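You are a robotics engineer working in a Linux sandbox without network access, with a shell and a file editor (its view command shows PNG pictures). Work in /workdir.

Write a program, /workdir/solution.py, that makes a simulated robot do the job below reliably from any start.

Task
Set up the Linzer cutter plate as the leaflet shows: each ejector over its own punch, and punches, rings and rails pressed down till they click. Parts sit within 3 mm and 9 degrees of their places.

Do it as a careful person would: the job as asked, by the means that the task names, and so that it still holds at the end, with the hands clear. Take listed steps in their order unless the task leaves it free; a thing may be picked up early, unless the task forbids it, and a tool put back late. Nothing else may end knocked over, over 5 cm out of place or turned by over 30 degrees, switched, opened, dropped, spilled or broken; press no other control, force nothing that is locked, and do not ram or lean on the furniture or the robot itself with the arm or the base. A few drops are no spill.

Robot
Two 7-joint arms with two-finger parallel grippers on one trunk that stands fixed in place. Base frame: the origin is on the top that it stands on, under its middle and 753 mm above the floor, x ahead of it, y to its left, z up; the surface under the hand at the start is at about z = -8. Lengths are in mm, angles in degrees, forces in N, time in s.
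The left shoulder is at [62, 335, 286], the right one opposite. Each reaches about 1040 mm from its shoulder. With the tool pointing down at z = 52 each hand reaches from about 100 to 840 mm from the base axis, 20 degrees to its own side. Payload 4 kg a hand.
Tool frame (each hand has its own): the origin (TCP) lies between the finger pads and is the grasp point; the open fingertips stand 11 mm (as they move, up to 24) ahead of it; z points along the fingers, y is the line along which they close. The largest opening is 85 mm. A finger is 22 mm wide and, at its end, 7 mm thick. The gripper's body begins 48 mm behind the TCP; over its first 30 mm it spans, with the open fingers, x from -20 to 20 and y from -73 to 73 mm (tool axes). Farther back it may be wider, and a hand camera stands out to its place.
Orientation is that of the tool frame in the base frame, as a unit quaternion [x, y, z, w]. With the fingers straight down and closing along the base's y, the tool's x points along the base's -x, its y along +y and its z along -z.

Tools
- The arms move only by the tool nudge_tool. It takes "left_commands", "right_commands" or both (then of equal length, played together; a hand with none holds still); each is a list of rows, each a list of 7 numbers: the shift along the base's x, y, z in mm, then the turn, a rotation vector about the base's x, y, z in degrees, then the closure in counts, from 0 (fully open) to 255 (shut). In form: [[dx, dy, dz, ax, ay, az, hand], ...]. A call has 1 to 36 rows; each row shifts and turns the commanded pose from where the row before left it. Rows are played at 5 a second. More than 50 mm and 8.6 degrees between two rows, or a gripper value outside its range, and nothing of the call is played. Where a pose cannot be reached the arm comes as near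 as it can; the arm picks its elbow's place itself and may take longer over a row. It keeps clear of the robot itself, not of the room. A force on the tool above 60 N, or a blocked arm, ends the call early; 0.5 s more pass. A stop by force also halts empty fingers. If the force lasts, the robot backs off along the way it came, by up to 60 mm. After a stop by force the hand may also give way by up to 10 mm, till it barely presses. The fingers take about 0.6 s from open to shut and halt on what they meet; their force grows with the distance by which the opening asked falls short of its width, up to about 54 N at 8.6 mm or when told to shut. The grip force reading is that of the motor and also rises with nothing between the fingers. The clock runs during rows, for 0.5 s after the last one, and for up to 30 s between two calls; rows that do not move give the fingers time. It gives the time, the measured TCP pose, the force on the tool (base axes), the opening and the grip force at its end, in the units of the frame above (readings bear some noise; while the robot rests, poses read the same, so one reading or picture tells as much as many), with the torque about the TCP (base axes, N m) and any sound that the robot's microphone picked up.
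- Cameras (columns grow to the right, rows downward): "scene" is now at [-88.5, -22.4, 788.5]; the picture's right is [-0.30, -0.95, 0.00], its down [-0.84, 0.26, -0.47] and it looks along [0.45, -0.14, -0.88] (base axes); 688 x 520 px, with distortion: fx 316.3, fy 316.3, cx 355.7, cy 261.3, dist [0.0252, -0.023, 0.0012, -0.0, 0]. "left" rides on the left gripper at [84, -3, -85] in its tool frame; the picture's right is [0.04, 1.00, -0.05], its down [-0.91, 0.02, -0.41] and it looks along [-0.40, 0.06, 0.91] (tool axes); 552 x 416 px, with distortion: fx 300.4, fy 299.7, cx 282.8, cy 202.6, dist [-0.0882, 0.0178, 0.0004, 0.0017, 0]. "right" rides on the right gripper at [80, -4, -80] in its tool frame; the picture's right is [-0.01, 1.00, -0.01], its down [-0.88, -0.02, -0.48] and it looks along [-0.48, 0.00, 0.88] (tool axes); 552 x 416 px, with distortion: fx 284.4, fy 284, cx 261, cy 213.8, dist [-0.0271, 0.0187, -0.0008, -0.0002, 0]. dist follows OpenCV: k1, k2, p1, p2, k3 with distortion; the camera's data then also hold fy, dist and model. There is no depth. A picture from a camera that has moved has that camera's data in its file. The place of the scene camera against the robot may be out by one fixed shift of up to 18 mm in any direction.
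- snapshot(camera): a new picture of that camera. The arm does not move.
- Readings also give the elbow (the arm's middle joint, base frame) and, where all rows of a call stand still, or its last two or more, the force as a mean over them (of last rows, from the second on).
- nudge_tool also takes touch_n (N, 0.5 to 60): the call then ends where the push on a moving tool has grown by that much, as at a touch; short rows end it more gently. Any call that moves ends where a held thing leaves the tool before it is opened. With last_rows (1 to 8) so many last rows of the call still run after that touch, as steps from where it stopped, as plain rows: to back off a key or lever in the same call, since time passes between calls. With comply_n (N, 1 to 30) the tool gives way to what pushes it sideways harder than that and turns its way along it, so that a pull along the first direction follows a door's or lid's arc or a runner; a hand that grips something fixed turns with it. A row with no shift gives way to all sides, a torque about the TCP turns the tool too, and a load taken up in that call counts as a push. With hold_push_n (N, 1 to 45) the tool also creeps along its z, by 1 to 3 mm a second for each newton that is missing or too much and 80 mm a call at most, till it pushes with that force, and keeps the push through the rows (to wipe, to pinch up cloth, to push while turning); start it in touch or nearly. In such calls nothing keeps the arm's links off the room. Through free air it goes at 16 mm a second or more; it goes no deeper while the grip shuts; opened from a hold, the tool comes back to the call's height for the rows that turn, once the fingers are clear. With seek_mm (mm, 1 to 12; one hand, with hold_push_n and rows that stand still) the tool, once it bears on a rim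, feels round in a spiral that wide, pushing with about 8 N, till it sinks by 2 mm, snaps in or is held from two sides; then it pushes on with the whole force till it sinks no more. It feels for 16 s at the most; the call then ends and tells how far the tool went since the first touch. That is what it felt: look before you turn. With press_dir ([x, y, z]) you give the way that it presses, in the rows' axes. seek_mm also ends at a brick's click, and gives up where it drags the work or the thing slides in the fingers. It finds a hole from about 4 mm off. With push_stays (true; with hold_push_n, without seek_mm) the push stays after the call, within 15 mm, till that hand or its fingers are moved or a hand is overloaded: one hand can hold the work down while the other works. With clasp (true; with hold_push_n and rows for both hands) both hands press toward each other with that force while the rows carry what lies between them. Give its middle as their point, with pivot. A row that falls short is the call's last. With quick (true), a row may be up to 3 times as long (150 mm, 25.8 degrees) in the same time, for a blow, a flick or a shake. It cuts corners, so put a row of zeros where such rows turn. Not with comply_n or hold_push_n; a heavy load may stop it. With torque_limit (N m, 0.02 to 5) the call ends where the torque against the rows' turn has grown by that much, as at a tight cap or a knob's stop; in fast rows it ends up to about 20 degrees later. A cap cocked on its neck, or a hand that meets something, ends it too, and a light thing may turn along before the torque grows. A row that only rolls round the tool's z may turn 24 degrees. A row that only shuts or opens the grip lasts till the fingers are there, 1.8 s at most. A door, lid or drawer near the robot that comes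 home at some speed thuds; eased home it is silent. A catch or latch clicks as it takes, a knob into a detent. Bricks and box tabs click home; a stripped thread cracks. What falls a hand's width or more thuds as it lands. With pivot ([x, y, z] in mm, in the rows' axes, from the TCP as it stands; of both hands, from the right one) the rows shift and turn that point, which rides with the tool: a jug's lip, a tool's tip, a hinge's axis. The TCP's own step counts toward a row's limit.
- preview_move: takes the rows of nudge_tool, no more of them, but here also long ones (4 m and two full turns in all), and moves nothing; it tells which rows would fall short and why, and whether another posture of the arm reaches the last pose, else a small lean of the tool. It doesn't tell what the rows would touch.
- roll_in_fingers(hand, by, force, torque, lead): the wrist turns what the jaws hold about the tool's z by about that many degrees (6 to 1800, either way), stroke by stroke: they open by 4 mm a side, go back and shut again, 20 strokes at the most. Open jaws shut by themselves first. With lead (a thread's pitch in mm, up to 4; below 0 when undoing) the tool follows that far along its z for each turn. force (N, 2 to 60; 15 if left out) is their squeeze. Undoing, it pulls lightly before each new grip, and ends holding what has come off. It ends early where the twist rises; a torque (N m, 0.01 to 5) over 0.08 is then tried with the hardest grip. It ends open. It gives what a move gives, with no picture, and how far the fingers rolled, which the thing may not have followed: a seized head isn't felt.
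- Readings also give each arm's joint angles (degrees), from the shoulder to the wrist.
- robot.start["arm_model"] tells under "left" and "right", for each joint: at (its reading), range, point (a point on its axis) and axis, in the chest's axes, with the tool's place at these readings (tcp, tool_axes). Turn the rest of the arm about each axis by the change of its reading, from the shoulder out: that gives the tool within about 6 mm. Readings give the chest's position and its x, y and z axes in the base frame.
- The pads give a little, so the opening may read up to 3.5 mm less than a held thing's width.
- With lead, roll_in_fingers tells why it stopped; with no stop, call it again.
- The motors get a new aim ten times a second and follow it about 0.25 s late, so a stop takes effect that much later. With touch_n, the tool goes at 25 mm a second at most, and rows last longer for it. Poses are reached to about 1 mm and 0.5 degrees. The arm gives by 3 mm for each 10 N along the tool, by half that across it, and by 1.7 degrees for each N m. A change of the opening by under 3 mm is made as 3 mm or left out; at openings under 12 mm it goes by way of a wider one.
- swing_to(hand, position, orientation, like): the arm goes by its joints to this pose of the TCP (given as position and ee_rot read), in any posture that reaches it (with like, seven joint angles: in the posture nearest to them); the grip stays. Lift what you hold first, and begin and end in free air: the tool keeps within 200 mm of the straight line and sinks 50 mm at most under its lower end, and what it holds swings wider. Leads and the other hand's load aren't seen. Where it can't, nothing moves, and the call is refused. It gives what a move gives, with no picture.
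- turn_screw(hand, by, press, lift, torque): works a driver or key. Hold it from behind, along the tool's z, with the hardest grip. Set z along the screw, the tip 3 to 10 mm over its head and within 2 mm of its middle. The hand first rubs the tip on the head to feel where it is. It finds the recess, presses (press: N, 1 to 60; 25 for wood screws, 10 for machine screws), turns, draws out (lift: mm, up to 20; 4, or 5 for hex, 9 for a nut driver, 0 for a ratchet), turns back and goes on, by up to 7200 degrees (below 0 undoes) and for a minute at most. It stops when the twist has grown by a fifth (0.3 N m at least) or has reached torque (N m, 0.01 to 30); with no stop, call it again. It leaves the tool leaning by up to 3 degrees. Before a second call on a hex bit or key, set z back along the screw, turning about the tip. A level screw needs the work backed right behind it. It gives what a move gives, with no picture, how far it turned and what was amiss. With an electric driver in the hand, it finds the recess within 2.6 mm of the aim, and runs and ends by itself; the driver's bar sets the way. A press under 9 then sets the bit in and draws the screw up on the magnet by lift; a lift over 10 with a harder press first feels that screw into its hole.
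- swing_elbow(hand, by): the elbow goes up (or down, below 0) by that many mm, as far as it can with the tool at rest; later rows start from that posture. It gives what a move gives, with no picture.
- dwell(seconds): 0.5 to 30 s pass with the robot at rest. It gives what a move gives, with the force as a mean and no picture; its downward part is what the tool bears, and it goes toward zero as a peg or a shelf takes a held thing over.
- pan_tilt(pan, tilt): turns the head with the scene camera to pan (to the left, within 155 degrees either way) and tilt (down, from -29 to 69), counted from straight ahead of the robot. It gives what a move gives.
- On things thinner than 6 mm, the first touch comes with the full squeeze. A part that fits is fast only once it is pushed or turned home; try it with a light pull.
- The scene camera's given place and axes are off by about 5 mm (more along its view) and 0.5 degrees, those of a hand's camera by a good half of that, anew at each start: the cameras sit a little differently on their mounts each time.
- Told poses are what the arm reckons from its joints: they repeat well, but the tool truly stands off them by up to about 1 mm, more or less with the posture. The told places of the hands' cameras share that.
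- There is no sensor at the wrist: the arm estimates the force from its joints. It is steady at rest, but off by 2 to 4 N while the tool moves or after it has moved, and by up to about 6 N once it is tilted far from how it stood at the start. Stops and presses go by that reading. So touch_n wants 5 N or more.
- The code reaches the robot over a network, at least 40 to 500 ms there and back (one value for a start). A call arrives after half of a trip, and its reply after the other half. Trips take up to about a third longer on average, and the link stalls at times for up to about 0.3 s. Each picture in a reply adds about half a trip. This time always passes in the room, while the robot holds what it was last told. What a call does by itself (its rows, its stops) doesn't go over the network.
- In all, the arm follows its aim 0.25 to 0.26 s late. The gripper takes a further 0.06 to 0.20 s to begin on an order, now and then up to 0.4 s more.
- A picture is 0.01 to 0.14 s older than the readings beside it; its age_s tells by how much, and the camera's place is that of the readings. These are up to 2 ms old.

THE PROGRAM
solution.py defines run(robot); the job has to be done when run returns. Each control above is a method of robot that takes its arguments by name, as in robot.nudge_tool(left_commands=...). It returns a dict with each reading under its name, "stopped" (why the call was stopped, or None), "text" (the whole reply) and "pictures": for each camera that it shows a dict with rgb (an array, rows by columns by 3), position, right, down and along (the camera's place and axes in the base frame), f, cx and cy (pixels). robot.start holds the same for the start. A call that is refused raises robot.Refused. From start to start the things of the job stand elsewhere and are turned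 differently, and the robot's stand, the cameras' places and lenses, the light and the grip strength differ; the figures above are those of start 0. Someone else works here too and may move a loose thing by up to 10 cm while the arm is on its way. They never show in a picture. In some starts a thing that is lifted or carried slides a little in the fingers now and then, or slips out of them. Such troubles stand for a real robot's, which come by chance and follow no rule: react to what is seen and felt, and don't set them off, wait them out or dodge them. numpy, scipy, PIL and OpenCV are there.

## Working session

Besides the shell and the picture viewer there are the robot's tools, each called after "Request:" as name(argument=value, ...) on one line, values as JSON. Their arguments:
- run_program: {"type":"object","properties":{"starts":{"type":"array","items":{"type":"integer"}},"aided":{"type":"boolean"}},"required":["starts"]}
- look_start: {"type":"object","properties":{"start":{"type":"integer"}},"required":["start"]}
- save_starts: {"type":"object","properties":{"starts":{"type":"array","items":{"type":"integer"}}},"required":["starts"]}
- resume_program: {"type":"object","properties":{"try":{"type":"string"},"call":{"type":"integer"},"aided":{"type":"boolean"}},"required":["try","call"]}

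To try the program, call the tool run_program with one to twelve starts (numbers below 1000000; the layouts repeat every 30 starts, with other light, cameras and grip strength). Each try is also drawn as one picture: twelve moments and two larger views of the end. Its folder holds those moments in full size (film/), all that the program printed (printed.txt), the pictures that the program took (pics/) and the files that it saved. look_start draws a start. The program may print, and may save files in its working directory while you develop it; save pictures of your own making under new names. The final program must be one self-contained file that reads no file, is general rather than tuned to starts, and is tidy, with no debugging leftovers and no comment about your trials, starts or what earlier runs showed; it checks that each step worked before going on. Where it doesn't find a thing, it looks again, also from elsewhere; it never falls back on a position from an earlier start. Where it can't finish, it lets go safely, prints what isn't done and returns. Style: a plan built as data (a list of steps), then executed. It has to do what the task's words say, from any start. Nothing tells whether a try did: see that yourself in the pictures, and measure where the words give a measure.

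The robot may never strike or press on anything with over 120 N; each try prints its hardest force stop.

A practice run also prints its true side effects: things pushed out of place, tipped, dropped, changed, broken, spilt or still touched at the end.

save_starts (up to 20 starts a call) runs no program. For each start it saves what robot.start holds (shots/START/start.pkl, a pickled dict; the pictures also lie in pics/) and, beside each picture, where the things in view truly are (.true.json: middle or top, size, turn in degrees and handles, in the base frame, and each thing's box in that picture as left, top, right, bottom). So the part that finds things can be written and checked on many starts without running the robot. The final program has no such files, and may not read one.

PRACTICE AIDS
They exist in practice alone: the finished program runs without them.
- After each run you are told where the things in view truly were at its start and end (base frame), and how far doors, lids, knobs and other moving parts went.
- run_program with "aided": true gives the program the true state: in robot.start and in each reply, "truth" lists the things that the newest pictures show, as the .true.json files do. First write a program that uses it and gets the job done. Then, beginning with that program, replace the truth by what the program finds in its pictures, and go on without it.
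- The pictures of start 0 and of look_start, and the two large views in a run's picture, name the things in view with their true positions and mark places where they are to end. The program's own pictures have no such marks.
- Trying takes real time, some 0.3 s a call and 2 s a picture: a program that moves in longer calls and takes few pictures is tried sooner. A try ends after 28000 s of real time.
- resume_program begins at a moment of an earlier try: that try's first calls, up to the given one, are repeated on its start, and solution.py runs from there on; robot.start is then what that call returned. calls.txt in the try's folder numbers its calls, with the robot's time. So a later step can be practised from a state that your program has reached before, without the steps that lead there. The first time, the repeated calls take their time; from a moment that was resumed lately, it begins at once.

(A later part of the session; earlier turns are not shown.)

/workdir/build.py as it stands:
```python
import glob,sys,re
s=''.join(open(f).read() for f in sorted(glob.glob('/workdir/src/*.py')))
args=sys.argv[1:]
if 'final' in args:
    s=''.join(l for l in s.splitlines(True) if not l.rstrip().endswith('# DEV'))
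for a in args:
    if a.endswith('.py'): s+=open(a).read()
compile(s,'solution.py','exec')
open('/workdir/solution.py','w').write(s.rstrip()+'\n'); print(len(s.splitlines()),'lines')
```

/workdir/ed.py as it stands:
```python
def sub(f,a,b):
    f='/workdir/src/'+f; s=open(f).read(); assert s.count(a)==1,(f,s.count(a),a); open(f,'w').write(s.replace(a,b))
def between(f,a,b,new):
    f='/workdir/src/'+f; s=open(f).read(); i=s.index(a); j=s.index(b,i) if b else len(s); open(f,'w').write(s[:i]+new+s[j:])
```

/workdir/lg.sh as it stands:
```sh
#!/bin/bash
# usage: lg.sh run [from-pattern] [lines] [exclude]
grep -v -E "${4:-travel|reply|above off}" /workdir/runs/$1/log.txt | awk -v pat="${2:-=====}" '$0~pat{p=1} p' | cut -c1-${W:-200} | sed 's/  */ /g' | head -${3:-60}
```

```bash
cd /workdir && python3 -c "
from ed import *
sub('src/h_world.py','690 + (offsets','662 + (offsets')
" && python3 build.py
```

```text
Traceback (most recent call last):
  File "<string>", line 3, in <module>
    sub('src/h_world.py','690 + (offsets','662 + (offsets')
    ~~~^^^^^^^^^^^^^^^^^^^^^^^^^^^^^^^^^^^^^^^^^^^^^^^^^^^^
  File "/workdir/ed.py", line 2, in sub
    f='/workdir/src/'+f; s=open(f).read(); assert s.count(a)==1,(f,s.count(a),a); open(f,'w').write(s.replace(a,b))
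                           ~~~~^^^
FileNotFoundError: [Errno 2] No such file or directory: '/workdir/src/src/h_world.py'
```

Request:
run_program(starts=[1,8], aided=true)

```text
start 1: the program ran to its end; ended at 1136 s after 612 calls; force stops 0; side effects: none; picture: runs/016_start1/film.png
truly, at the start (base frame, mm): star ejector middle [386.0, 337.0, 20.0], turned 65.0 degrees; heart ejector middle [240.0, 388.0, 20.0], turned -94.0 degrees; diamond ejector middle [411.0, 280.0, 20.0], turned 77.0 degrees; star punch middle [254.0, 280.0, 27.0], turned -130.0 degrees; fluted ring middle [315.0, -217.0, 27.0], turned -133.0 degrees; heart punch middle [465.0, 191.0, 24.0], turned -92.0 degrees; fluted ring middle [201.0, -233.0, 22.0], turned 21.0 degrees; diamond punch middle [230.0, 200.0, 23.0], turned 171.0 degrees; fluted ring middle [182.0, -133.0, 14.0], turned 29.0 degrees; roller rail middle [415.0, -274.0, 21.0], turned -104.0 degrees; roller rail middle [277.0, -352.0, 21.0], turned 74.0 degrees; cutter plate leaflet middle [600.0, -20.0, 136.0], turned -90.0 degrees; ring board middle [354.0, -293.0, 6.0], turned -90.0 degrees; punch board middle [359.0, 257.0, 6.0], turned -90.0 degrees; cutter plate middle [357.0, -18.0, 14.0], turned -90.0 degrees
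truly, at the end (base frame, mm): star ejector middle [358.0, 57.0, 27.0], turned -18.0 degrees; heart ejector middle [356.0, -18.0, 27.0], turned -92.0 degrees; diamond ejector middle [356.0, -93.0, 27.0], turned 92.0 degrees; star punch middle [356.0, 56.0, 29.0], turned 126.0 degrees; fluted ring middle [357.0, 56.0, 29.0], turned -90.0 degrees; heart punch middle [356.0, -18.0, 29.0], turned -92.0 degrees; fluted ring middle [356.0, -93.0, 29.0], turned 59.0 degrees; diamond punch middle [356.0, -93.0, 30.0], turned -88.0 degrees; fluted ring middle [356.0, -19.0, 29.0], turned 30.0 degrees; roller rail middle [415.0, -19.0, 29.0], turned -91.0 degrees; roller rail middle [298.0, -18.0, 29.0], turned -91.0 degrees; green towel middle [297.0, -601.0, 26.0], its own corners [[333.0, -561.0, 4.0], [192.0, -643.0, 27.0], [317.0, -544.0, 2.0], [443.0, -579.0, 5.0]], 16% lying open; punch board middle [361.0, 259.0, 6.0], turned -92.0 degrees; ring board middle [354.0, -293.0, 6.0], turned -90.0 degrees
Trying again: the right arm cannot get there.
PULL TEST
Trying again: the left arm cannot get there.
Trying again: the left arm cannot get there.
Trying again: the left arm cannot get there.
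Trying again: the left arm cannot get there.
Trying again: the left arm cannot get there.
Trying again: the left arm cannot get there.
done 11

start 8: the program ran to its end; ended at 1086 s after 688 calls; force stops 0; side effects: none; picture: runs/016_start8/film.png
truly, at the start (base frame, mm): star ejector middle [250.0, 150.0, 7.0], turned 59.0 degrees; heart ejector middle [270.0, 1.0, 20.0], turned -75.0 degrees; diamond ejector middle [328.0, -35.0, 20.0], turned 44.0 degrees; star punch middle [184.0, 46.0, 14.0], turned 73.0 degrees; fluted ring middle [252.0, -525.0, 27.0], turned -132.0 degrees; heart punch middle [235.0, -253.0, 11.0], turned -88.0 degrees; fluted ring middle [203.0, -503.0, 27.0], turned -74.0 degrees; diamond punch middle [405.0, -98.0, 23.0], turned -71.0 degrees; fluted ring middle [166.0, -631.0, 14.0], turned -137.0 degrees; roller rail middle [350.0, -581.0, 27.0], turned 102.0 degrees; roller rail middle [454.0, -647.0, 21.0], turned 65.0 degrees; cutter plate leaflet middle [590.0, -307.0, 122.0], turned -88.0 degrees; ring board middle [321.0, -575.0, 6.0], turned -86.0 degrees; punch board middle [340.0, -10.0, 6.0], turned -91.0 degrees; green towel middle [265.0, -868.0, 26.0], its own corners [[302.0, -827.0, 3.0], [160.0, -908.0, 27.0], [286.0, -810.0, 1.0], [412.0, -848.0, 5.0]], 16% lying open; cutter plate middle [333.0, -285.0, 13.0], turned -91.0 degrees
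truly, at the end (base frame, mm): star ejector middle [333.0, -214.0, 26.0], turned -21.0 degrees; heart ejector middle [333.0, -286.0, 26.0], turned -89.0 degrees; diamond ejector middle [333.0, -358.0, 26.0], turned 91.0 degrees; star punch middle [333.0, -212.0, 29.0], turned -19.0 degrees; fluted ring middle [333.0, -213.0, 28.0], turned -61.0 degrees; heart punch middle [332.0, -286.0, 28.0], turned -90.0 degrees; fluted ring middle [332.0, -358.0, 28.0], turned 180.0 degrees; diamond punch middle [332.0, -358.0, 29.0], turned 90.0 degrees; fluted ring middle [332.0, -286.0, 28.0], turned -89.0 degrees; roller rail middle [276.0, -286.0, 28.0], turned 90.0 degrees; roller rail middle [389.0, -286.0, 28.0], turned -90.0 degrees; green towel middle [265.0, -868.0, 26.0], its own corners [[302.0, -827.0, 3.0], [160.0, -908.0, 27.0], [286.0, -810.0, 1.0], [412.0, -848.0, 5.0]], 16% lying open; ring board middle [321.0, -575.0, 6.0], turned -86.0 degrees; punch board middle [339.0, -9.0, 6.0], turned -91.0 degrees
Trying again: the left hand has no clear way.
Trying again: the heart punch slipped out.
Trying again: the right arm cannot get there.
Trying again: the diamond punch slipped out.
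PULL TEST
Trying again: the diamond ejector slipped out.
PULL TEST
done 11
```

```bash
cd /workdir && python3 -c "
from ed import *
sub('h_world.py','690 + (offsets','662 + (offsets')
" && python3 build.py; grep -E "refused|PULL|TROUBLE|=====|pressed|touched|sought|lowered" runs/016_start1/log.txt | cut -c1-330 | sed 's/  */ /g'
```

```text
1831 lines
[148 v14] ===== star punch in its pocket call 53
[214 v18] lowered off [ 0.05 -0.42 1.67] [-0.11 -0.07 -0.25] F [0.7 1.2 2.5] gap 25.1 click False
[224 v19] touched [ 0.76 -0.48 1.63] [-1.3 0.3 4.3]
[228 v19] pressed [ 0.36 -0.78 0.43] [-8.7 8. 45.3] True
[231 v19] ===== heart punch in its pocket call 92
[341 v27] lowered off [-0.49 0.2 2.1 ] [-0.03 -0.43 0.33] F [-1. 0.4 4.8] gap 22.4 click False
[351 v28] touched [0.45 0.08 1.66] [-0.7 1.3 4.4]
[356 v28] pressed [0.75 0.18 0.46] [-9.3 10.7 45.2] True
[359 v28] ===== diamond punch in its pocket call 157
[417 v33] refused it found no way there; nothing moved
[417 v33] TROUBLE the right arm cannot get there
[459 v37] lowered off [-0.57 -0.09 1.34] [0.44 0.24 0.03] F [-0.7 0.9 1. ] gap 17.9 click False
[469 v38] touched [ 0.12 -0.25 1.48] [-0.3 0. 1.7]
[473 v38] pressed [-0.08 -0.05 0.08] [-9.2 -6.6 45.4] True
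[475 v38] ===== star ejector over its punch call 228
[523 v42] lowered off [-0.22 0.01 1.02] [-0.19 -0.47 -0.36] F [ 0.6 -0.2 0.4] gap 42.9 click False
[528 v43] ===== heart ejector over its punch call 261
[572 v47] lowered off [ 0.08 -0.26 0.78] [ 0.03 -0.14 0.13] F [-0.7 -0.2 1.1] gap 42.9 click False
[577 v48] ===== diamond ejector over its punch call 291
[621 v52] lowered off [0.19 0.06 1.11] [ 0.03 -0.03 -0.02] F [-1.4 -0.4 1.9] gap 42.9 click False
[626 v53] ===== ring round the star call 318
[678 v57] lowered off [0.66 0.93 6.06] [-0.18 -0.06 0.38] F [0.6 0.7 0.7] gap 49.0 click False
[733 v57] sought off [-1.44 -0.47 2.46] [-0.09 -0.13 0.13] F [2.8 0.5 3. ] gap 49.0 click False
[744 v58] touched [0.86 0.22 1.97] [-0.9 0.1 5.1]
[753 v58] pressed [ 5.36 1.32 -1.43] [-4.2 -6.2 44.9] True
[757 v58] ===== ring round the heart call 357
[805 v62] lowered off [-0.15 -0.31 0.71] [-0.33 0.05 -0.4 ] F [-1.1 1.5 1.1] gap 49.0 click False
[816 v63] touched [ 0.4 -0.16 0.65] [-0.9 0.1 4. ]
[834 v63] pressed [ 4.3 -5.16 -8.45] [ 0.9 0.6 34.1] False
[845 v63] touched [0.5 0.14 0.85] [0.6 1. 4.7]
[860 v63] pressed [ 1.3 -1.26 0.15] [-6.2 11.4 52.7] False
[878 v64] PULL 50.6 [ 0.1 0.4 -0.6] [('fluted r', [357.0, 57.0, 29.0], 0, [14.0, 43.0]), ('fluted r', [201.0, -233.0, 22.0], 19, [-3.0, 46.0]), ('fluted r', [356.0, -18.0, 29.0], 0, [14.0, 43.0]), ('cutter p', [357.0, -18.0, 14.0], 0, [0.0, 28.0])]
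[882 v65] PULL 53.8 [-0.2 0.3 -1.4] [('fluted r', [357.0, 57.0, 29.0], 0, [14.0, 43.0]), ('fluted r', [201.0, -233.0, 22.0], 19, [-3.0, 46.0]), ('fluted r', [357.0, -18.0, 32.0], 0, [17.0, 47.0]), ('cutter p', [357.0, -18.0, 14.0], 0, [0.0, 28.0])]
[885 v66] PULL 58.6 [-0.1 -0.2 -0.7] [('fluted r', [357.0, 57.0, 29.0], 0, [14.0, 43.0]), ('fluted r', [201.0, -233.0, 22.0], 19, [-3.0, 46.0]), ('fluted r', [357.0, -18.0, 36.0], 0, [22.0, 51.0]), ('cutter p', [357.0, -18.0, 14.0], 0, [0.0, 28.0])]
[891 v66] ===== ring round the diamond call 418
[909 v68] refused it found no way there; nothing moved
[909 v68] TROUBLE the left arm cannot get there
[910 v68] refused it found no way there; nothing moved
[910 v68] TROUBLE the left arm cannot get there
[912 v68] refused it found no way there; nothing moved
[912 v68] TROUBLE the left arm cannot get there
[914 v68] refused it found no way there; nothing moved
[914 v68] TROUBLE the left arm cannot get there
[933 v70] refused it found no way there; nothing moved
[933 v70] TROUBLE the left arm cannot get there
[934 v70] refused it found no way there; nothing moved
[934 v70] TROUBLE the left arm cannot get there
[984 v74] lowered off [-0.57 -0.06 1.41] [-0.26 -0.02 -0.17] F [ 0.8 -0.6 3.3] gap 49.0 click False
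[996 v75] touched [-0.47 -0.63 0.59] [-0.5 0.2 1.3]
[1017 v75] pressed [ 5.83 -7.43 -6.21] [-0.6 4.5 47.2] False
[1024 v75] ===== rail on the far pins call 489
[1126 v80] lowered off [-0.52 0.44 2.09] [-0.25 0.05 0.05] F [0.2 0.6 1.5] gap 17.9 click False
[1139 v81] touched [ 0.37 -0.29 2.02] [-0.6 1.9 2.5]
[1149 v81] pressed [0.27 0.21 0.82] [-10.5 11.1 44.3] True
[1154 v81] ===== rail on the near pins call 541
[1260 v86] lowered off [0.27 0.31 1.55] [-0.33 -0.04 -0.03] F [-0.8 0.6 4.9] gap 17.9 click False
[1273 v87] touched [ 0.61 -0.72 2.14] [0.5 0.6 0. ]
[1283 v87] pressed [ 0.01 -0.62 1.04] [-6.9 11.1 45.9] True
```

View /workdir/runs/016_start1/film.png

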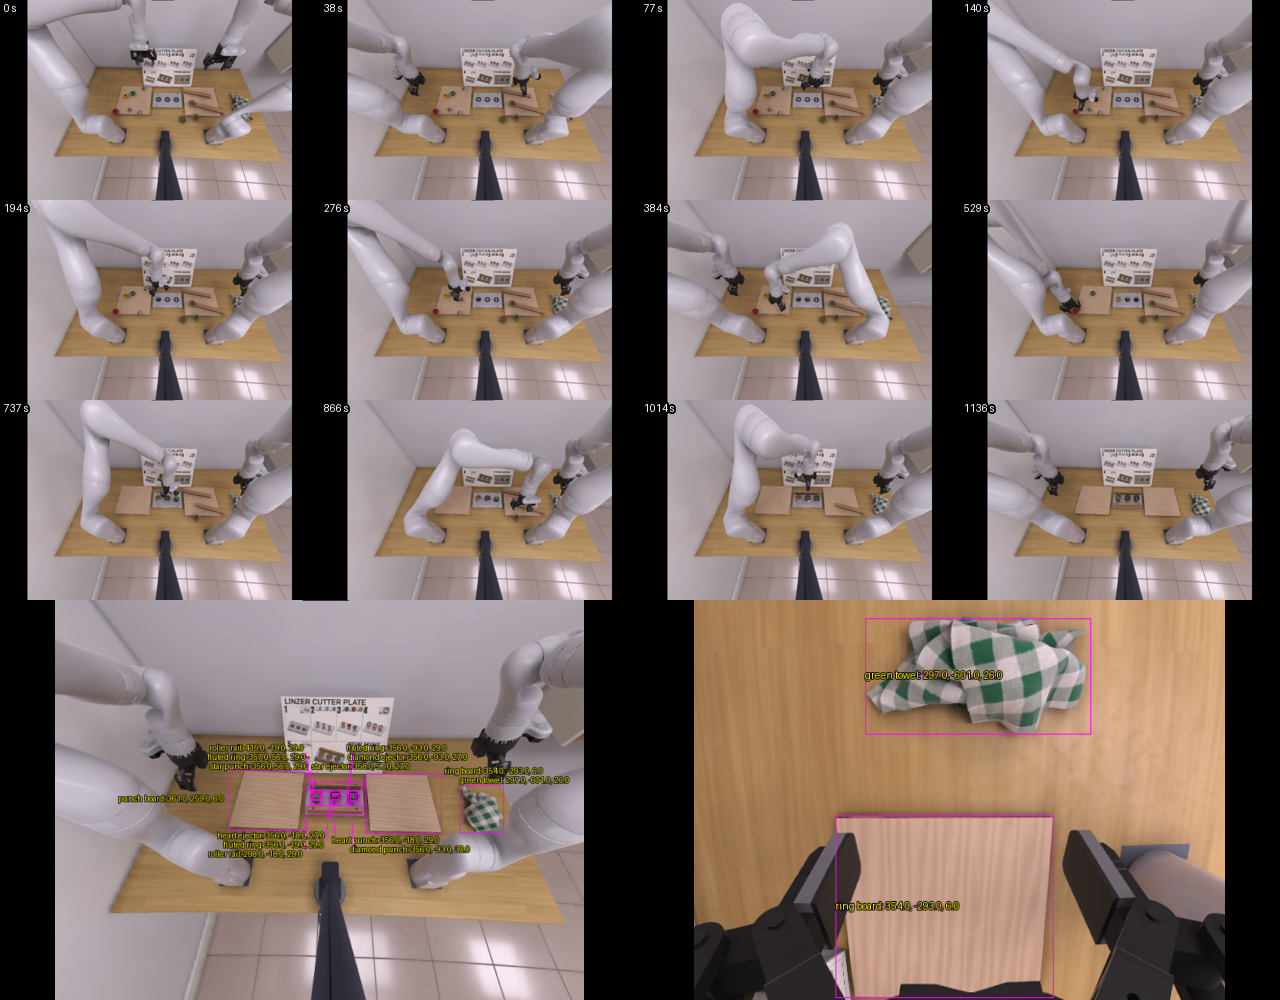

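```bash
cd /workdir && W=260 ./lg.sh 016_start1 "ring round the star" 100 "travel|PULL|refused|TROUBLE|inspect|standoff|closed" | awk '/rail on the far/{exit} {print}'
```

```text
[626 v53] ===== ring round the star call 318
[627 v53] grip ring tilt 1 seat left cost 2.9 w 49.5 open 63.5 z [-0.19 0.06 -0.98] x [-0.94 0.27 0.2 ] goal [357. 57. 13.]
[627 v53] grip ring tilt 0 seat right cost 1.3 w 49.5 open 63.5 z [ 0. -0. -1.] x [-0.04 1. -0. ] goal [357. 57. 13.]
[627 v53] grip ring tilt 20 seat left cost 9.8 w 49.5 open 63.5 z [-0.18 -0.05 -0.98] x [ 0.98 0.09 -0.18] goal [357. 57. 13.]
[628 v53] grip ring tilt 0 seat right cost 1.3 w 49.5 open 63.5 z [ 0. -0. -1.] x [-0.04 1. -0. ] goal [357. 57. 13.]
[646 v55] grip ring tilt 1 seat right cost 1.5 w 49.5 open 63.5 z [-0.01 -0. -1. ] x [-0.46 -0.89 0.01] goal [357. 57. 13.]
[655 v56] reply right 6 {'touch_n': 12} 629.0 [ 315.3 -215.9 48. ] F [-1. 0.5 0.2] gap 63.1 []
[666 v57] hold ring 0.82 265 [ 0.59 -0.15 -0.13] [ 0.18 -0.23 0.03] gap 49.0
[666 v57] hold ring 0.82 271 [ 0.6 -0.16 -0.14] [ 0.18 -0.23 -0.09] gap 49.0
[666 v57] plate 0.9 723 [1.33 0.23 0.32] 0.19
[673 v57] above off [ 0.36 0.13 22.86] [-0.18 -0.06 0.38] F [ 0.3 0.9 -0.1] gap 49.0 click False
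[678 v57] reply right 12 {'touch_n': 7} 646.1 [358.5 59.5 55.5] F [0.6 0.7 0.7] gap 49.0 ["stopped in row 12 (right hand): the force on the tool changed by as much as was asked; the commanded pose now lies on the row's line, as far along as the tool got"]
[678 v57] lowered off [0.66 0.93 6.06] [-0.18 -0.06 0.38] F [0.6 0.7 0.7] gap 49.0 click False
[730 v57] reply right 5 {'hold_push_n': 9, 'press_dir': [0, 0, -1], 'seek_mm': 2.5} 663.7 [356.5 58.1 51.8] F [ 1.7 -0.8 9.5] gap 49.0 ['the right tool went since the first touch: [-2.2, -1.6, -3.9]']
[733 v57] sought off [-1.44 -0.47 2.46] [-0.09 -0.13 0.13] F [2.8 0.5 3. ] gap 49.0 click False
[739 v58] plate 0.92 797 [-0.43 0.29 0.11] 0.15
[739 v58] seated? ring 0.84 [-0.22 0.73 1. ] [-0.18 0.12 -0.01] click False 
[744 v58] reply right 6 {'touch_n': 7} 676.4 [358.5 57.6 66.9] F [-0.9 0.1 5.1] gap 41.4 []
[744 v58] touched [0.86 0.22 1.97] [-0.9 0.1 5.1]
[753 v58] reply right 10 {'hold_push_n': 45, 'press_dir': [0, 0, -1]} 679.2 [363. 58.7 63.5] F [-4.2 -6.2 44.9] gap 43.7 ['heard: snap']
[753 v58] pressed [ 5.36 1.32 -1.43] [-4.2 -6.2 44.9] True
[757 v58] ===== ring round the heart call 357
[757 v58] grip ring tilt 1 seat left cost 2.7 w 49.5 open 63.5 z [-0.02 0.01 -1. ] x [-0.96 0.27 0.02] goal [357. -17. 13.]
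[757 v58] grip ring tilt 20 seat left cost 9.2 w 49.5 open 63.5 z [-0.18 -0.05 -0.98] x [-0.98 -0.09 0.18] goal [357. -17. 13.]
[761 v58] grip ring tilt 1 seat left cost 2.7 w 49.5 open 63.5 z [-0.02 0.01 -1. ] x [-0.96 0.27 0.02] goal [357. -17. 13.]
[775 v60] grip ring tilt 1 seat left cost 2.6 w 49.5 open 63.5 z [ 0. 0.01 -1. ] x [-0.73 -0.69 -0.01] goal [357. -17. 13.]
[784 v61] reply left 7 {'touch_n': 12} 717.8 [ 181.4 -132.4 35. ] F [-1. -0.2 -0.1] gap 63.1 []
[793 v62] hold ring 0.85 311 [-0.34 0.11 0.24] [ 0.21 0.14 -0.22] gap 49.0
[793 v62] hold ring 0.86 314 [-0.62 0.1 0.54] [ 0.3 -0.03 -0.05] gap 49.0
[793 v62] plate 0.85 1225 [-0.51 0.04 -0.12] -0.14
[800 v62] above off [-0.15 -0.11 22.81] [-0.37 0.15 -0.4 ] F [ 0.7 0.2 -0.5] gap 49.0 click False
[805 v62] reply left 12 {'touch_n': 7} 734.0 [356.2 -18.4 50.5] F [-1.1 1.5 1.1] gap 49.0 []
[805 v62] lowered off [-0.15 -0.31 0.71] [-0.33 0.05 -0.4 ] F [-1.1 1.5 1.1] gap 49.0 click False
[811 v63] plate 0.86 1304 [-0.1 -0.1 -0.07] 0.0
[811 v63] seated? ring 0.79 [ 0.64 0.18 -0.74] [-0.17 0.43 -0.27] click False 
[816 v63] reply left 6 {'touch_n': 7} 744.8 [357.1 -17.7 65.4] F [-0.9 0.1 4. ] gap 41.0 []
[816 v63] touched [ 0.4 -0.16 0.65] [-0.9 0.1 4. ]
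[826 v63] reply left 10 {'hold_push_n': 45, 'press_dir': [0, 0, -1]} 748.1 [360.9 -22.5 56.5] F [ 1.2 -1.5 28.5] gap 43.7 []
[834 v63] pressed [ 4.3 -5.16 -8.45] [ 0.9 0.6 34.1] False
[845 v63] reply left 6 {'touch_n': 7} 758.5 [357.2 -17.4 65.6] F [0.6 1. 4.7] gap 39.9 []
[845 v63] touched [0.5 0.14 0.85] [0.6 1. 4.7]
[854 v63] reply left 10 {'hold_push_n': 45, 'press_dir': [0, 0, -1]} 761.3 [357.8 -18.7 65. ] F [-5.2 9.5 44.6] gap 42.2 []
[860 v63] pressed [ 1.3 -1.26 0.15] [-6.2 11.4 52.7] False
[869 v63] reply left 9 {'touch_n': 10} 772.0 [356.6 -18.4 50.4] F [ 0.1 0.3 -0.8] gap 61.9 []
[887 v66] reply left 4 {'touch_n': 7} 780.9 [356.6 -18.7 50.6] F [0. 1.5 1. ] gap 49.0 []
[891 v66] ===== ring round the diamond call 418
[894 v66] grip ring tilt 20 seat left cost 8.3 w 49.5 open 63.5 z [-0.18 -0.05 -0.98] x [-0.98 -0.09 0.18] goal [356. -92. 13.]
[898 v67] detour
[906 v68] grip ring tilt 19 seat left cost 8.5 w 49.5 open 63.5 z [-0.18 -0.02 -0.98] x [-0.98 -0.07 0.18] goal [356. -92. 13.]
[909 v68] grip ring tilt 19 seat left cost 8.5 w 49.5 open 63.5 z [-0.18 -0.02 -0.98] x [-0.98 -0.07 0.18] goal [356. -92. 13.]
[911 v68] grip ring tilt 19 seat left cost 8.5 w 49.5 open 63.5 z [-0.18 -0.02 -0.98] x [-0.98 -0.07 0.18] goal [356. -92. 13.]
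[913 v68] grip ring tilt 19 seat left cost 8.5 w 49.5 open 63.5 z [-0.18 -0.02 -0.98] x [-0.98 -0.07 0.18] goal [356. -92. 13.]
[915 v68] grip ring tilt 19 seat left cost 8.5 w 49.5 open 63.5 z [-0.18 -0.02 -0.98] x [-0.98 -0.07 0.18] goal [356. -92. 13.]
[919 v69] detour
[922 v69] reply left swing {} 823.6 [ 260.6 -254.2 177.2] F [ 0. 1. -1.5] gap 84.7 []
[924 v69] reply left swing {} 826.1 [ 319.3 -132.8 191.3] F [ 1. 0. -0.6] gap 84.7 []
[925 v69] reply left swing {} 828.7 [390.2 120.1 229.5] F [ 0.5 0.2 -0.6] gap 84.7 []
[931 v70] grip ring tilt 19 seat left cost 8.2 w 49.5 open 63.5 z [-0.18 -0.05 -0.98] x [-0.98 -0.07 0.19] goal [356. -92. 13.]
[932 v70] reply left 4 {} 837.2 [ 184.8 -215.1 244.9] F [ 0.5 0.9 -0.6] gap 84.7 ['left hand out of reach, approached as far as the arm can: row 4 (row 4: the arm would meet the other arm; short by 31.0 mm and 0.0 degrees)']
[933 v70] grip ring tilt 19 seat left cost 8.2 w 49.5 open 63.5 z [-0.18 -0.05 -0.98] x [-0.98 -0.07 0.19] goal [356. -92. 13.]
[934 v70] reply left 2 {} 839.0 [ 184.8 -215.2 244. ] F [ 0.7 0.9 -0.4] gap 84.7 ['left hand out of reach, approached as far as the arm can: row 1 (row 1: the arm would meet the other arm; short by 32.0 mm and 0.0 degrees)']
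[935 v70] grip ring tilt 19 seat left cost 8.2 w 49.5 open 63.5 z [-0.18 -0.05 -0.98] x [-0.98 -0.07 0.19] goal [356. -92. 13.]
[938 v70] reply left swing {} 844.3 [ 192.2 -221.3 165.6] F [-0.4 -0.3 0.7] gap 84.7 []
[941 v70] reply left swing {} 848.2 [ 233.9 -203.7 98.4] F [-0.6 -0.1 -0.4] gap 84.7 []
[948 v72] grip ring tilt 19 seat left cost 8.3 w 49.5 open 63.5 z [-0.18 -0.03 -0.98] x [-0.98 -0.07 0.18] goal [356. -92. 13.]
[961 v73] reply left 6 {'touch_n': 12} 872.7 [ 199.9 -232.4 41.3] F [-0.3 0.4 0.1] gap 62.7 []
[972 v74] hold ring 0.9 362 [ 0.28 -0.26 -0.62] [ 0.35 0.7 -0.05] gap 49.0
[972 v74] hold ring 0.91 369 [ 0.43 -0.26 -0.76] [ 0.38 0.73 -0.17] gap 49.0
[972 v74] plate 0.92 652 [-0.14 -0.39 0.04] -0.01
[979 v74] above off [-0.77 -0.06 22.71] [-0.26 -0.02 -0.17] F [-0.8 0.8 0.2] gap 49.0 click False
[984 v74] reply left 12 {'touch_n': 7} 889.8 [359.2 -89. 47.8] F [ 0.8 -0.6 3.3] gap 49.0 []
[984 v74] lowered off [-0.57 -0.06 1.41] [-0.26 -0.02 -0.17] F [ 0.8 -0.6 3.3] gap 49.0 click False
[989 v75] plate 0.91 904 [-0.19 0.22 0.02] 0.01
[989 v75] seated? ring 0.97 [-0.26 0.52 -0.82] [-0.04 0.03 -0.54] click False 
[996 v75] reply left 6 {'touch_n': 7} 901.2 [355.4 -93.2 65.4] F [-0.5 0.2 1.3] gap 41.0 ["stopped in row 6 (left hand): the force on the tool changed by as much as was asked; the commanded pose now lies on the row's line, as far along as the tool got"]
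[996 v75] touched [-0.47 -0.63 0.59] [-0.5 0.2 1.3]
[1009 v75] reply left 10 {'hold_push_n': 45, 'press_dir': [0, 0, -1]} 904.6 [361.6 -99.9 58.7] F [ 0.1 3.4 43.3] gap 43.7 []
[1017 v75] pressed [ 5.83 -7.43 -6.21] [-0.6 4.5 47.2] False
[1024 v75] reply left 8 {} 908.9 [360.8 -97.8 57.6] F [0.4 0.3 2.3] gap 40.3 ['heard: pop, snap', 'stopped in row 4 (left hand): the held thing left the tool; the commanded pose is now the measured one']
```

```bash
cd /workdir && grep -E "refused|PULL|TROUBLE|=====|pressed|touched|sought|lowered|seated|HEARD" runs/016_start8/log.txt | cut -c1-330 | sed 's/  */ /g'
```

```text
[128 v14] ===== star punch in its pocket call 48
[164 v15] TROUBLE the left hand has no clear way
[211 v19] lowered off [ 0.12 -0.22 1.57] [0.14 0.01 0.08] F [1.4 1.4 1.5] gap 24.5 click False
[215 v20] seated? star punch 0.72 [-0.18 -0.09 1.09] [-0.87 -0.19 1.39] click False 0.0850623496929138
[219 v20] touched [ 0.57 -0.12 1.71] [1. 0. 2.8]
[223 v20] pressed [ 1.77 -2.22 0.51] [-3.6 13.3 43.8] True
[225 v20] ===== heart punch in its pocket call 100
[263 v23] TROUBLE the heart punch slipped out
[315 v29] refused it found no way there; nothing moved
[315 v29] TROUBLE the right arm cannot get there
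[372 v34] lowered off [0.49 0.05 2.16] [ 0.4 0. -0.27] F [1.9 1.7 4.9] gap 22.9 click False
[376 v35] seated? heart punch 0.74 [0.14 0.16 0.91] [-0.27 -0.01 2.04] click False 0.10056048702303876
[380 v35] touched [ 0.69 -0.33 1.53] [0.6 0.1 4.4]
[384 v35] pressed [ 2.29 -3.33 0.33] [-4.3 13.4 44.9] True
[386 v35] ===== diamond punch in its pocket call 208
[416 v38] HEARD in swing_to ['heard: thud']
[416 v38] TROUBLE the diamond punch slipped out
[522 v49] lowered off [-0.07 -0.2 2.7 ] [-0.2 -0.1 0.04] F [-0.4 3.6 5. ] gap 17.7 click False
[527 v50] seated? diamond punch 0.82 [-0.26 -0.4 1.31] [ 0.05 0.01 -0.24] click False 0.16096337557955684
[531 v50] touched [ 0.19 -0.81 2.8 ] [1. 3.3 4.7]
[539 v50] pressed [ 4.99 -9.91 2.7 ] [1.9 0.2 5.6] False
[544 v50] touched [ 0.59 -0.21 2.9 ] [1.9 1. 2.5]
[551 v50] pressed [ 5.49 -8.41 3. ] [1.9 1. 4.7] False
[560 v51] PULL 49.8 [3.2 0.8 1.4] [('fluted r', [252.0, -525.0, 27.0], 0, [13.0, 41.0]), ('cutter p', [333.0, -285.0, 13.0], 0, [0.0, 27.0])]
[562 v52] PULL 54.0 [-0.2 2.1 -0.7] [('fluted r', [252.0, -525.0, 27.0], 0, [13.0, 41.0]), ('cutter p', [333.0, -285.0, 13.0], 0, [0.0, 27.0])]
[563 v53] PULL 58.2 [1.1 1.7 0.1] [('fluted r', [252.0, -525.0, 27.0], 0, [13.0, 41.0]), ('cutter p', [333.0, -285.0, 13.0], 0, [0.0, 27.0])]
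[567 v53] ===== star ejector over its punch call 329
[611 v57] lowered off [ 0.51 -0.33 0.9 ] [-0.11 0.27 0.31] F [0. 1.5 2.8] gap 41.5 click False
[615 v58] seated? star ejector 0.93 [-0.04 -0.06 -0.57] [ 0.37 -0.61 -0.14] click False 
[615 v58] ===== heart ejector over its punch call 359
[648 v62] lowered off [-0.34 -1. 21.79] [-0.09 -0.22 -0.31] F [0.2 0.8 0.4] gap 41.5 click False
[695 v62] sought off [ 0.36 -1.7 -2.41] [-0.01 -0.08 -2.7 ] F [4.8 5.4 5.7] gap 41.2 click False
[700 v63] seated? heart ejector 0.91 [ 0.65 -0.23 -0.32] [-0.28 -0.22 0.07] click False 
[700 v63] ===== diamond ejector over its punch call 389
[741 v66] TROUBLE the diamond ejector slipped out
[787 v73] lowered off [-0.09 -0.11 0.73] [ 0. -0.17 -0.12] F [-0.2 0.3 0.1] gap 41.5 click False
[791 v74] seated? diamond ejector 0.92 [-0.38 -0.21 0.2 ] [-0.56 0.17 -0.02] click False 
[791 v74] ===== ring round the star call 452
[842 v78] lowered off [ 0.59 -0.34 2.57] [ 0.32 -0.03 -0.25] F [-1.2 -0.5 0.1] gap 47.7 click False
[846 v79] seated? ring 0.8 [ 0.1 -0.32 1.53] [-0.07 0.1 -0.48] click False 
[851 v79] touched [-0.21 -0.15 2.05] [-1.2 0.8 -0.6]
[859 v79] pressed [ 6.09 -1.05 -4.95] [ 3.5 -7.9 39.4] True
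[865 v79] ===== ring round the heart call 491
[907 v83] lowered off [ 0.1 -0.43 1.26] [-0.09 -0.11 0.06] F [-0.4 -0.3 0.3] gap 47.7 click False
[911 v84] seated? ring 0.82 [ 0.06 -0.2 0.24] [-0.17 0.27 0.21] click False 
[915 v84] touched [-0.07 0.28 0.85] [-0.4 -1.2 3.9]
[933 v84] pressed [ 7.63 -1.32 -5.25] [ 2.7 -5.9 45.5] False
[946 v84] touched [-0.17 0.68 0.55] [-1.6 -1.7 4.9]
[963 v84] pressed [ 7.53 -1.32 -5.45] [ 4.5 -4.7 50.6] False
[981 v85] PULL 49.6 [-0.3 -1.9 -2.3] [('fluted r', [332.0, -213.0, 28.0], 0, [13.0, 42.0]), ('fluted r', [333.0, -286.0, 28.0], 1, [13.0, 43.0]), ('cutter p', [332.0, -286.0, 13.0], 0, [0.0, 27.0])]
[985 v86] PULL 53.6 [-2.7 -0.4 -3.5] [('fluted r', [332.0, -213.0, 28.0], 0, [13.0, 42.0]), ('fluted r', [333.0, -286.0, 32.0], 1, [17.0, 47.0]), ('cutter p', [332.0, -286.0, 13.0], 0, [0.0, 27.0])]
[987 v87] PULL 57.3 [-0.5 -0.7 -3.1] [('fluted r', [332.0, -213.0, 28.0], 0, [13.0, 42.0]), ('fluted r', [334.0, -286.0, 36.0], 1, [21.0, 50.0]), ('cutter p', [332.0, -286.0, 13.0], 0, [0.0, 27.0])]
[993 v87] ===== ring round the diamond call 549
[1034 v91] lowered off [-0.26 0.1 2.24] [ 0.02 -0.08 0.26] F [-0.1 0. 0.3] gap 47.7 click False
[1038 v92] seated? ring 0.67 [-0.44 0.08 1.62] [ 0.08 -0.21 0.16] click False 
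[1043 v92] touched [-0.21 0.43 2.06] [-0.5 0.3 0.1]
[1052 v92] pressed [2.09 0.23 0.36] [-4.1 1.1 38.3] True
[1055 v92] ===== rail on the far pins call 585
[1146 v97] lowered off [ 0.01 -0.37 1.83] [ 0.03 -0. 0.07] F [-0.2 1. 2.4] gap 17.7 click False
[1150 v98] seated? rail 0.79 [-0.05 0.24 1.45] [0.18 0.09 0.12] click False 
[1155 v98] touched [ 0.38 -0.31 2.06] [0.3 2.5 3.2]
[1164 v98] pressed [ 1.08 -2.11 0.66] [-8.5 18.3 44.9] True
[1170 v98] ===== rail on the near pins call 639
[1220 v102] lowered off [-0.35 -0.13 2.63] [0.22 0.09 0.04] F [-0.3 -1.3 0.1] gap 17.7 click False
[1224 v103] seated? rail 0.72 [-0.72 0.48 0.38] [0.08 0.72 0.44] click False 
[1232 v103] touched [0.39 0.17 2.03] [-0.5 -2. 0.2]
[1241 v103] pressed [0.69 9.67 1.33] [-6.4 15.3 44.4] True
```

```bash
cd /workdir && grep -B3 -A3 "hold_push_n': 45" runs/016_start8/log.txt | cut -c1-420 | sed 's/  */ /g' | grep -v "touched\|=====\|grip " | head -70
```

```text
[217 v20] travel left [ 335.03 -212.18 80.89] 2 [63. 52. -0. 67. 0. 61. 28.] [-11. 3. -24. -1. 22. 2. -14.] 0.0
[219 v20] reply left 6 {'touch_n': 7} 182.8 [ 335.6 -212.3 66.6] F [1. 0. 2.8] gap 0.0 ["stopped in row 6 (left hand): the force on the tool changed by as much as was asked; the commanded pose now lies on the row's line, as far along as the tool got"]
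[223 v20] reply left 10 {'hold_push_n': 45, 'press_dir': [0, 0, -1]} 185.4 [ 336.8 -214.4 65.4] F [-3.6 13.3 43.8] gap 0.0 ['heard: snap']
[223 v20] pressed [ 1.77 -2.22 0.51] [-3.6 13.3 43.8] True
--
[378 v35] travel left [ 333.41 -284.57 80.97] 2 [66. 62. -0. 45. 0. 73. 25.] [ 2. -0. 6. 1. -6. -0. 3.] 0.0
[380 v35] reply left 6 {'touch_n': 7} 343.9 [ 334.1 -284.9 66.5] F [0.6 0.1 4.4] gap 0.0 []
[384 v35] reply left 10 {'hold_push_n': 45, 'press_dir': [0, 0, -1]} 346.5 [ 335.7 -287.9 65.3] F [-4.3 13.4 44.9] gap 0.0 ['heard: snap']
[384 v35] pressed [ 2.29 -3.33 0.33] [-4.3 13.4 44.9] True
--
[529 v50] travel left [ 333.41 -358.49 81.7 ] 2 [ 71. 65. -0. 39. 7. 66. -36.] [ 6. 0. 22. 1. -22. 1. 9.] 0.0
[531 v50] reply left 6 {'touch_n': 7} 502.3 [ 333.6 -359.3 68.5] F [1. 3.3 4.7] gap 0.0 []
[536 v50] reply left 10 {'hold_push_n': 45, 'press_dir': [0, 0, -1]} 505.4 [ 338.1 -368. 68.5] F [3.4 0.4 3.9] gap 0.0 ['stops so far: 1', 'stopped in row 10 (left hand): the arm was blocked; the commanded pose is now the measured one']
[539 v50] reply left 8 {} 507.6 [ 338.4 -368.4 68.4] F [1.9 0.2 5.6] gap 0.0 ['stops so far: 1']
[539 v50] pressed [ 4.99 -9.91 2.7 ] [1.9 0.2 5.6] False
[540 v50] reply left 4 {} 509.0 [ 337.6 -367.5 87.5] F [ 2. 2.1 -1.3] gap 0.0 ['stops so far: 1']
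--
[542 v50] travel left [ 333.41 -358.49 81.7 ] 2 [ 71. 65. -0. 39. 7. 66. -36.] [ 6. 0. 21. 0. -21. 1. 9.] 0.0
[544 v50] reply left 6 {'touch_n': 7} 513.1 [ 334. -358.7 68.6] F [1.9 1. 2.5] gap 0.0 ['stops so far: 1', "stopped in row 6 (left hand): the force on the tool changed by as much as was asked; the commanded pose now lies on the row's line, as far along as the tool got"]
[548 v50] reply left 10 {'hold_push_n': 45, 'press_dir': [0, 0, -1]} 516.2 [ 338.2 -366.2 68.4] F [1.6 2. 2.2] gap 0.0 ['stops so far: 2', 'stopped in row 10 (left hand): the arm was blocked; the commanded pose is now the measured one']
[551 v50] reply left 8 {} 518.4 [ 338.9 -366.9 68.7] F [1.9 1. 4.7] gap 0.0 ['stops so far: 2']
[551 v50] pressed [ 5.49 -8.41 3. ] [1.9 1. 4.7] False
[553 v50] reply left 4 {} 519.8 [ 338.4 -366.3 87.2] F [1.1 0.7 1.2] gap 0.0 ['stops so far: 2']
--
[848 v79] travel right [ 334.91 -213.55 79.25] 2 [ 23. 23. -0. 132. 0. 25. -129.] [ 2. -0. 2. 0. -2. -0. 2.] 0.0
[851 v79] reply right 6 {'touch_n': 7} 789.0 [ 334.7 -213.7 65.3] F [-1.2 0.8 -0.6] gap 40.3 ['stops so far: 2', "stopped in row 6 (right hand): the force on the tool changed by as much as was asked; the commanded pose now lies on the row's line, as far along as the tool got"]
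[859 v79] reply right 10 {'hold_push_n': 45, 'press_dir': [0, 0, -1]} 791.6 [ 341. -214.6 58.3] F [ 3.5 -7.9 39.4] gap 46.8 ['heard: snap', 'stops so far: 2']
[859 v79] pressed [ 6.09 -1.05 -4.95] [ 3.5 -7.9 39.4] True
[865 v79] reply right 7 {} 793.7 [ 337.5 -213. 64.8] F [ 0.7 0. -1.3] gap 39.7 ['heard: pop', 'stops so far: 2', 'stopped in row 4 (right hand): the held thing left the tool; the commanded pose is now the measured one']
--
[913 v84] travel right [ 333.27 -285.88 79.35] 2 [ 9. 21. -0. 136. 0. 23. -114.] [ 6. -0. 7. 0. -6. 0. 6.] 1.0
[915 v84] reply right 6 {'touch_n': 7} 841.4 [ 333.2 -285.6 64.2] F [-0.4 -1.2 3.9] gap 40.3 ['stops so far: 2']
[925 v84] reply right 10 {'hold_push_n': 45, 'press_dir': [0, 0, -1]} 844.6 [ 340.2 -287.2 57.5] F [ 3. -4.8 33.6] gap 46.8 ['stops so far: 2']
[933 v84] reply right 8 {} 846.8 [ 340.9 -287.2 58.1] F [ 2.7 -5.9 45.5] gap 43.7 ['stops so far: 2']
[933 v84] pressed [ 7.63 -1.32 -5.25] [ 2.7 -5.9 45.5] False
[940 v84] reply right 7 {} 848.7 [ 334.7 -286. 64.1] F [-1. 0.3 1.6] gap 40.9 ['stops so far: 2', 'stopped in row 4 (right hand): the held thing left the tool; the commanded pose is now the measured one']
--
[944 v84] travel right [ 333.27 -285.88 79.35] 3 [ 9. 21. -0. 136. 0. 23. -114.] [ 7. 0. 9. 0. -8. -0. 8.] 1.0
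[946 v84] reply right 6 {'touch_n': 7} 853.2 [ 333.1 -285.2 63.9] F [-1.6 -1.7 4.9] gap 41.2 ['stops so far: 2']
[956 v84] reply right 10 {'hold_push_n': 45, 'press_dir': [0, 0, -1]} 856.3 [ 340.5 -287.1 58.1] F [ 4.5 -3.8 43.3] gap 45.0 ['stops so far: 2']
[963 v84] reply right 8 {} 858.5 [ 340.8 -287.2 57.9] F [ 4.5 -4.7 50.6] gap 45.3 ['stops so far: 2']
[963 v84] pressed [ 7.53 -1.32 -5.45] [ 4.5 -4.7 50.6] False
[969 v84] reply right 8 {} 860.4 [ 334.5 -285.9 64.1] F [ 0. -0.4 -0.9] gap 40.3 ['stops so far: 2', 'stopped in row 5 (right hand): the held thing left the tool; the commanded pose is now the measured one']
--
[1041 v92] travel right [ 331.51 -358.53 79.24] 3 [ -6. 21. -0. 136. 0. 23. -99.] [ 13. -0. 16. 1. -15. 1. 16.] 3.0
[1043 v92] reply right 6 {'touch_n': 7} 923.4 [ 331.3 -358.1 65.3] F [-0.5 0.3 0.1] gap 40.3 ['stops so far: 2', "stopped in row 6 (right hand): the force on the tool changed by as much as was asked; the commanded pose now lies on the row's line, as far along as the tool got"]
[1052 v92] reply right 10 {'hold_push_n': 45, 'press_dir': [0, 0, -1]} 926.2 [ 333.6 -358.3 63.6] F [-4.1 1.1 38.3] gap 36.3 ['heard: snap', 'stops so far: 2']
[1052 v92] pressed [2.09 0.23 0.36] [-4.1 1.1 38.3] True
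[1055 v92] reply right 6 {} 927.1 [ 333.7 -358.4 64.2] F [ 1.8 -1.5 3.1] gap 40.3 ['stops so far: 2', 'stopped in row 2 (right hand): the held thing left the tool; the commanded pose is now the measured one']
--
[1153 v98] travel left [ 389.22 -285.49 80.54] 2 [62. 68. -0. 33. 0. 80. 28.] [-0. 0. -1. -0. 1. 0. -0.] 0.0
[1155 v98] reply left 6 {'touch_n': 7} 1007.5 [ 389.6 -285.8 66.6] F [0.3 2.5 3.2] gap 0.0 ['stops so far: 2']
[1164 v98] reply left 10 {'hold_push_n': 45, 'press_dir': [0, 0, -1]} 1010.2 [ 390.3 -287.6 65.2] F [-8.5 18.3 44.9] gap 0.0 ['heard: snap', 'stops so far: 2']
[1164 v98] pressed [ 1.08 -2.11 0.66] [-8.5 18.3 44.9] True
[1170 v98] reply left 6 {} 1012.0 [ 389.6 -285.1 65.4] F [2.4 1.5 0.9] gap 0.0 ['stops so far: 2']
--
[1229 v103] reply right 1 {} 1069.9 [ 275.9 -286.1 80.5] F [-1.3 0.2 -1. ] gap 0.0 ['stops so far: 2']
[1232 v103] reply right 6 {'touch_n': 7} 1071.9 [ 276.1 -286.1 66.5] F [-0.5 -2. 0.2] gap 0.0 ['stops so far: 2', "stopped in row 6 (right hand): the force on the tool changed by as much as was asked; the commanded pose now lies on the row's line, as far along as the tool got"]
[1241 v103] reply right 10 {'hold_push_n': 45, 'press_dir': [0, 0, -1]} 1074.5 [ 276.4 -276.6 65.8] F [-6.4 15.3 44.4] gap 0.0 ['heard: snap', 'stops so far: 2']
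[1241 v103] pressed [0.69 9.67 1.33] [-6.4 15.3 44.4] True
[1244 v103] reply right 6 {} 1076.3 [ 275.2 -286.4 86.8] F [ 0.3 -1.1 -1.8] gap 0.0 ['stops so far: 2']
[1244 v103] reply right 1 {} 1077.3 [ 275.3 -286.4 86.8] F [ 0.3 -1. -1.8] gap 12.1 ['stops so far: 2']
```

```bash
cd /workdir && ls runs/ runs/011_start1 && grep -h "truly" runs/011_start1/*.txt | head -3 | cut -c1-1500; grep -c . runs/011_start1/log.txt; grep -E "=====|^\S+ \S+ standoff|click True" runs/011_start1/log.txt | cut -c1-160 | tail -32
```

```text
runs/:
003_start4
004_start22
005_start1
005_start8
006_start2
006_start29
006_start5
006_start8
007_start11
007_start13
007_start18
007_start20
007_start29
007_start8
008_start1
009_start1
010_start1
011_start1
012_start1
013_start1
013_start3
014_start1
014_start8
015_start8
016_start1
016_start8

runs/011_start1:
calls.txt
film
film.png
log.pkl
log.txt
pics
printed.txt
solution.py
state0074.pkl
state0135.pkl
state0194.pkl
state0224.pkl
state0252.pkl
state0280.pkl
state0314.pkl
state0348.pkl
state0386.pkl
state0433.pkl
state0642.pkl
386
[112 v9] ===== diamond punch in its pocket call 135
[135 v12] standoff 0.8 278 [-0.07 -0.11  0.01] [230.95 200.46  22.89]
[175 v16] standoff 0.71 211 [-0.17 -0.11  0.08] [260.07 191.78  26.64]
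[203 v17] pressed off [-0.36  0.09 -0.06] [ 0.01 -0.21 -0.34] F [-3.4  0.3  0.6] gap 17.9 click True
[208 v18] seated? diamond punch 0.78 [ 0.18 -0.65  0.67] [-1.63 -0.46 -0.34] click True
[208 v18] ===== star ejector over its punch call 194
[225 v21] standoff 0.79 724 [ 0.07 -0.06 -0.07] [385.52 336.41  20.46]
[255 v23] ===== heart ejector over its punch call 224
[270 v26] standoff 0.8 636 [ 0.03 -0.14 -0.01] [240.17 388.15  20.13]
[301 v28] ===== diamond ejector over its punch call 252
[314 v31] standoff 0.81 640 [ 0.04  0.04 -0.19] [411.13 279.52  20.08]
[341 v33] ===== ring round the star call 280
[360 v36] standoff 0.68 480 [ 0.03 -0.07  0.05] [ 315.08 -216.54   26.94]
[404 v37] pressed off [-1.07 -0.85 -0.12] [-0.18 -0.13  0.08] F [-3.3 -3.7  4.2] gap 49.0 click True
[411 v38] seated? ring 0.86 [-0.72 -0.94 -0.49] [ 0.32 -0.29 -0.38] click True
[411 v38] ===== ring round the heart call 314
[429 v41] standoff 0.74 596 [ 0.02  0.02 -0.04] [ 181.79 -132.68   14.34]
[481 v43] ===== ring round the diamond call 348
[502 v46] standoff 0.72 614 [-0.07  0.18 -0.26] [ 201.26 -232.62   21.97]
[564 v48] ===== rail on the far pins call 386
[585 v51] standoff 0.64 582 [ 0.02 -0.02  0.07] [ 415.03 -273.61   21.33]
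[676 v53] pressed off [-0.53  0.51  0.33] [ 0.47  0.25 -0.02] F [-2.6  2.   4.5] gap 17.9 click True
[683 v54] seated? rail 0.72 [-0.67 -0.76  6.45] [-1.29  2.71 -0.23] click True
[683 v54] ===== rail on the near pins call 433
[700 v57] standoff 0.78 538 [-0.01 -0.12  0.07] [ 277.45 -352.07   21.44]
[798 v63] standoff 0.76 1006 [-0.02  0.04 -0.04] [350.25 278.42  27.42]
[840 v68] standoff 0.77 1002 [-0.02  0.05 -0.04] [346.86 279.69  27.24]
[884 v73] standoff 0.65 960 [ 0.03 -0.12 -0.06] [348.64 278.23  27.65]
[931 v78] standoff 0.63 902 [-0.02 -0.03 -0.08] [347.03 280.26  27.84]
[983 v83] standoff 0.8 984 [ 0.03  0.14 -0.01] [347.06 279.89  27.57]
[1113 v84] pressed off [-3.39 -1.59  1.  ] [-0.67 -0.18 -0.42] F [ 2.9 -1.8  1.3] gap 17.9 click True
[1119 v85] seated? rail 0.5 [ 0.41  3.11 -1.01] [ 0.57 -0.41  0.25] click True
```

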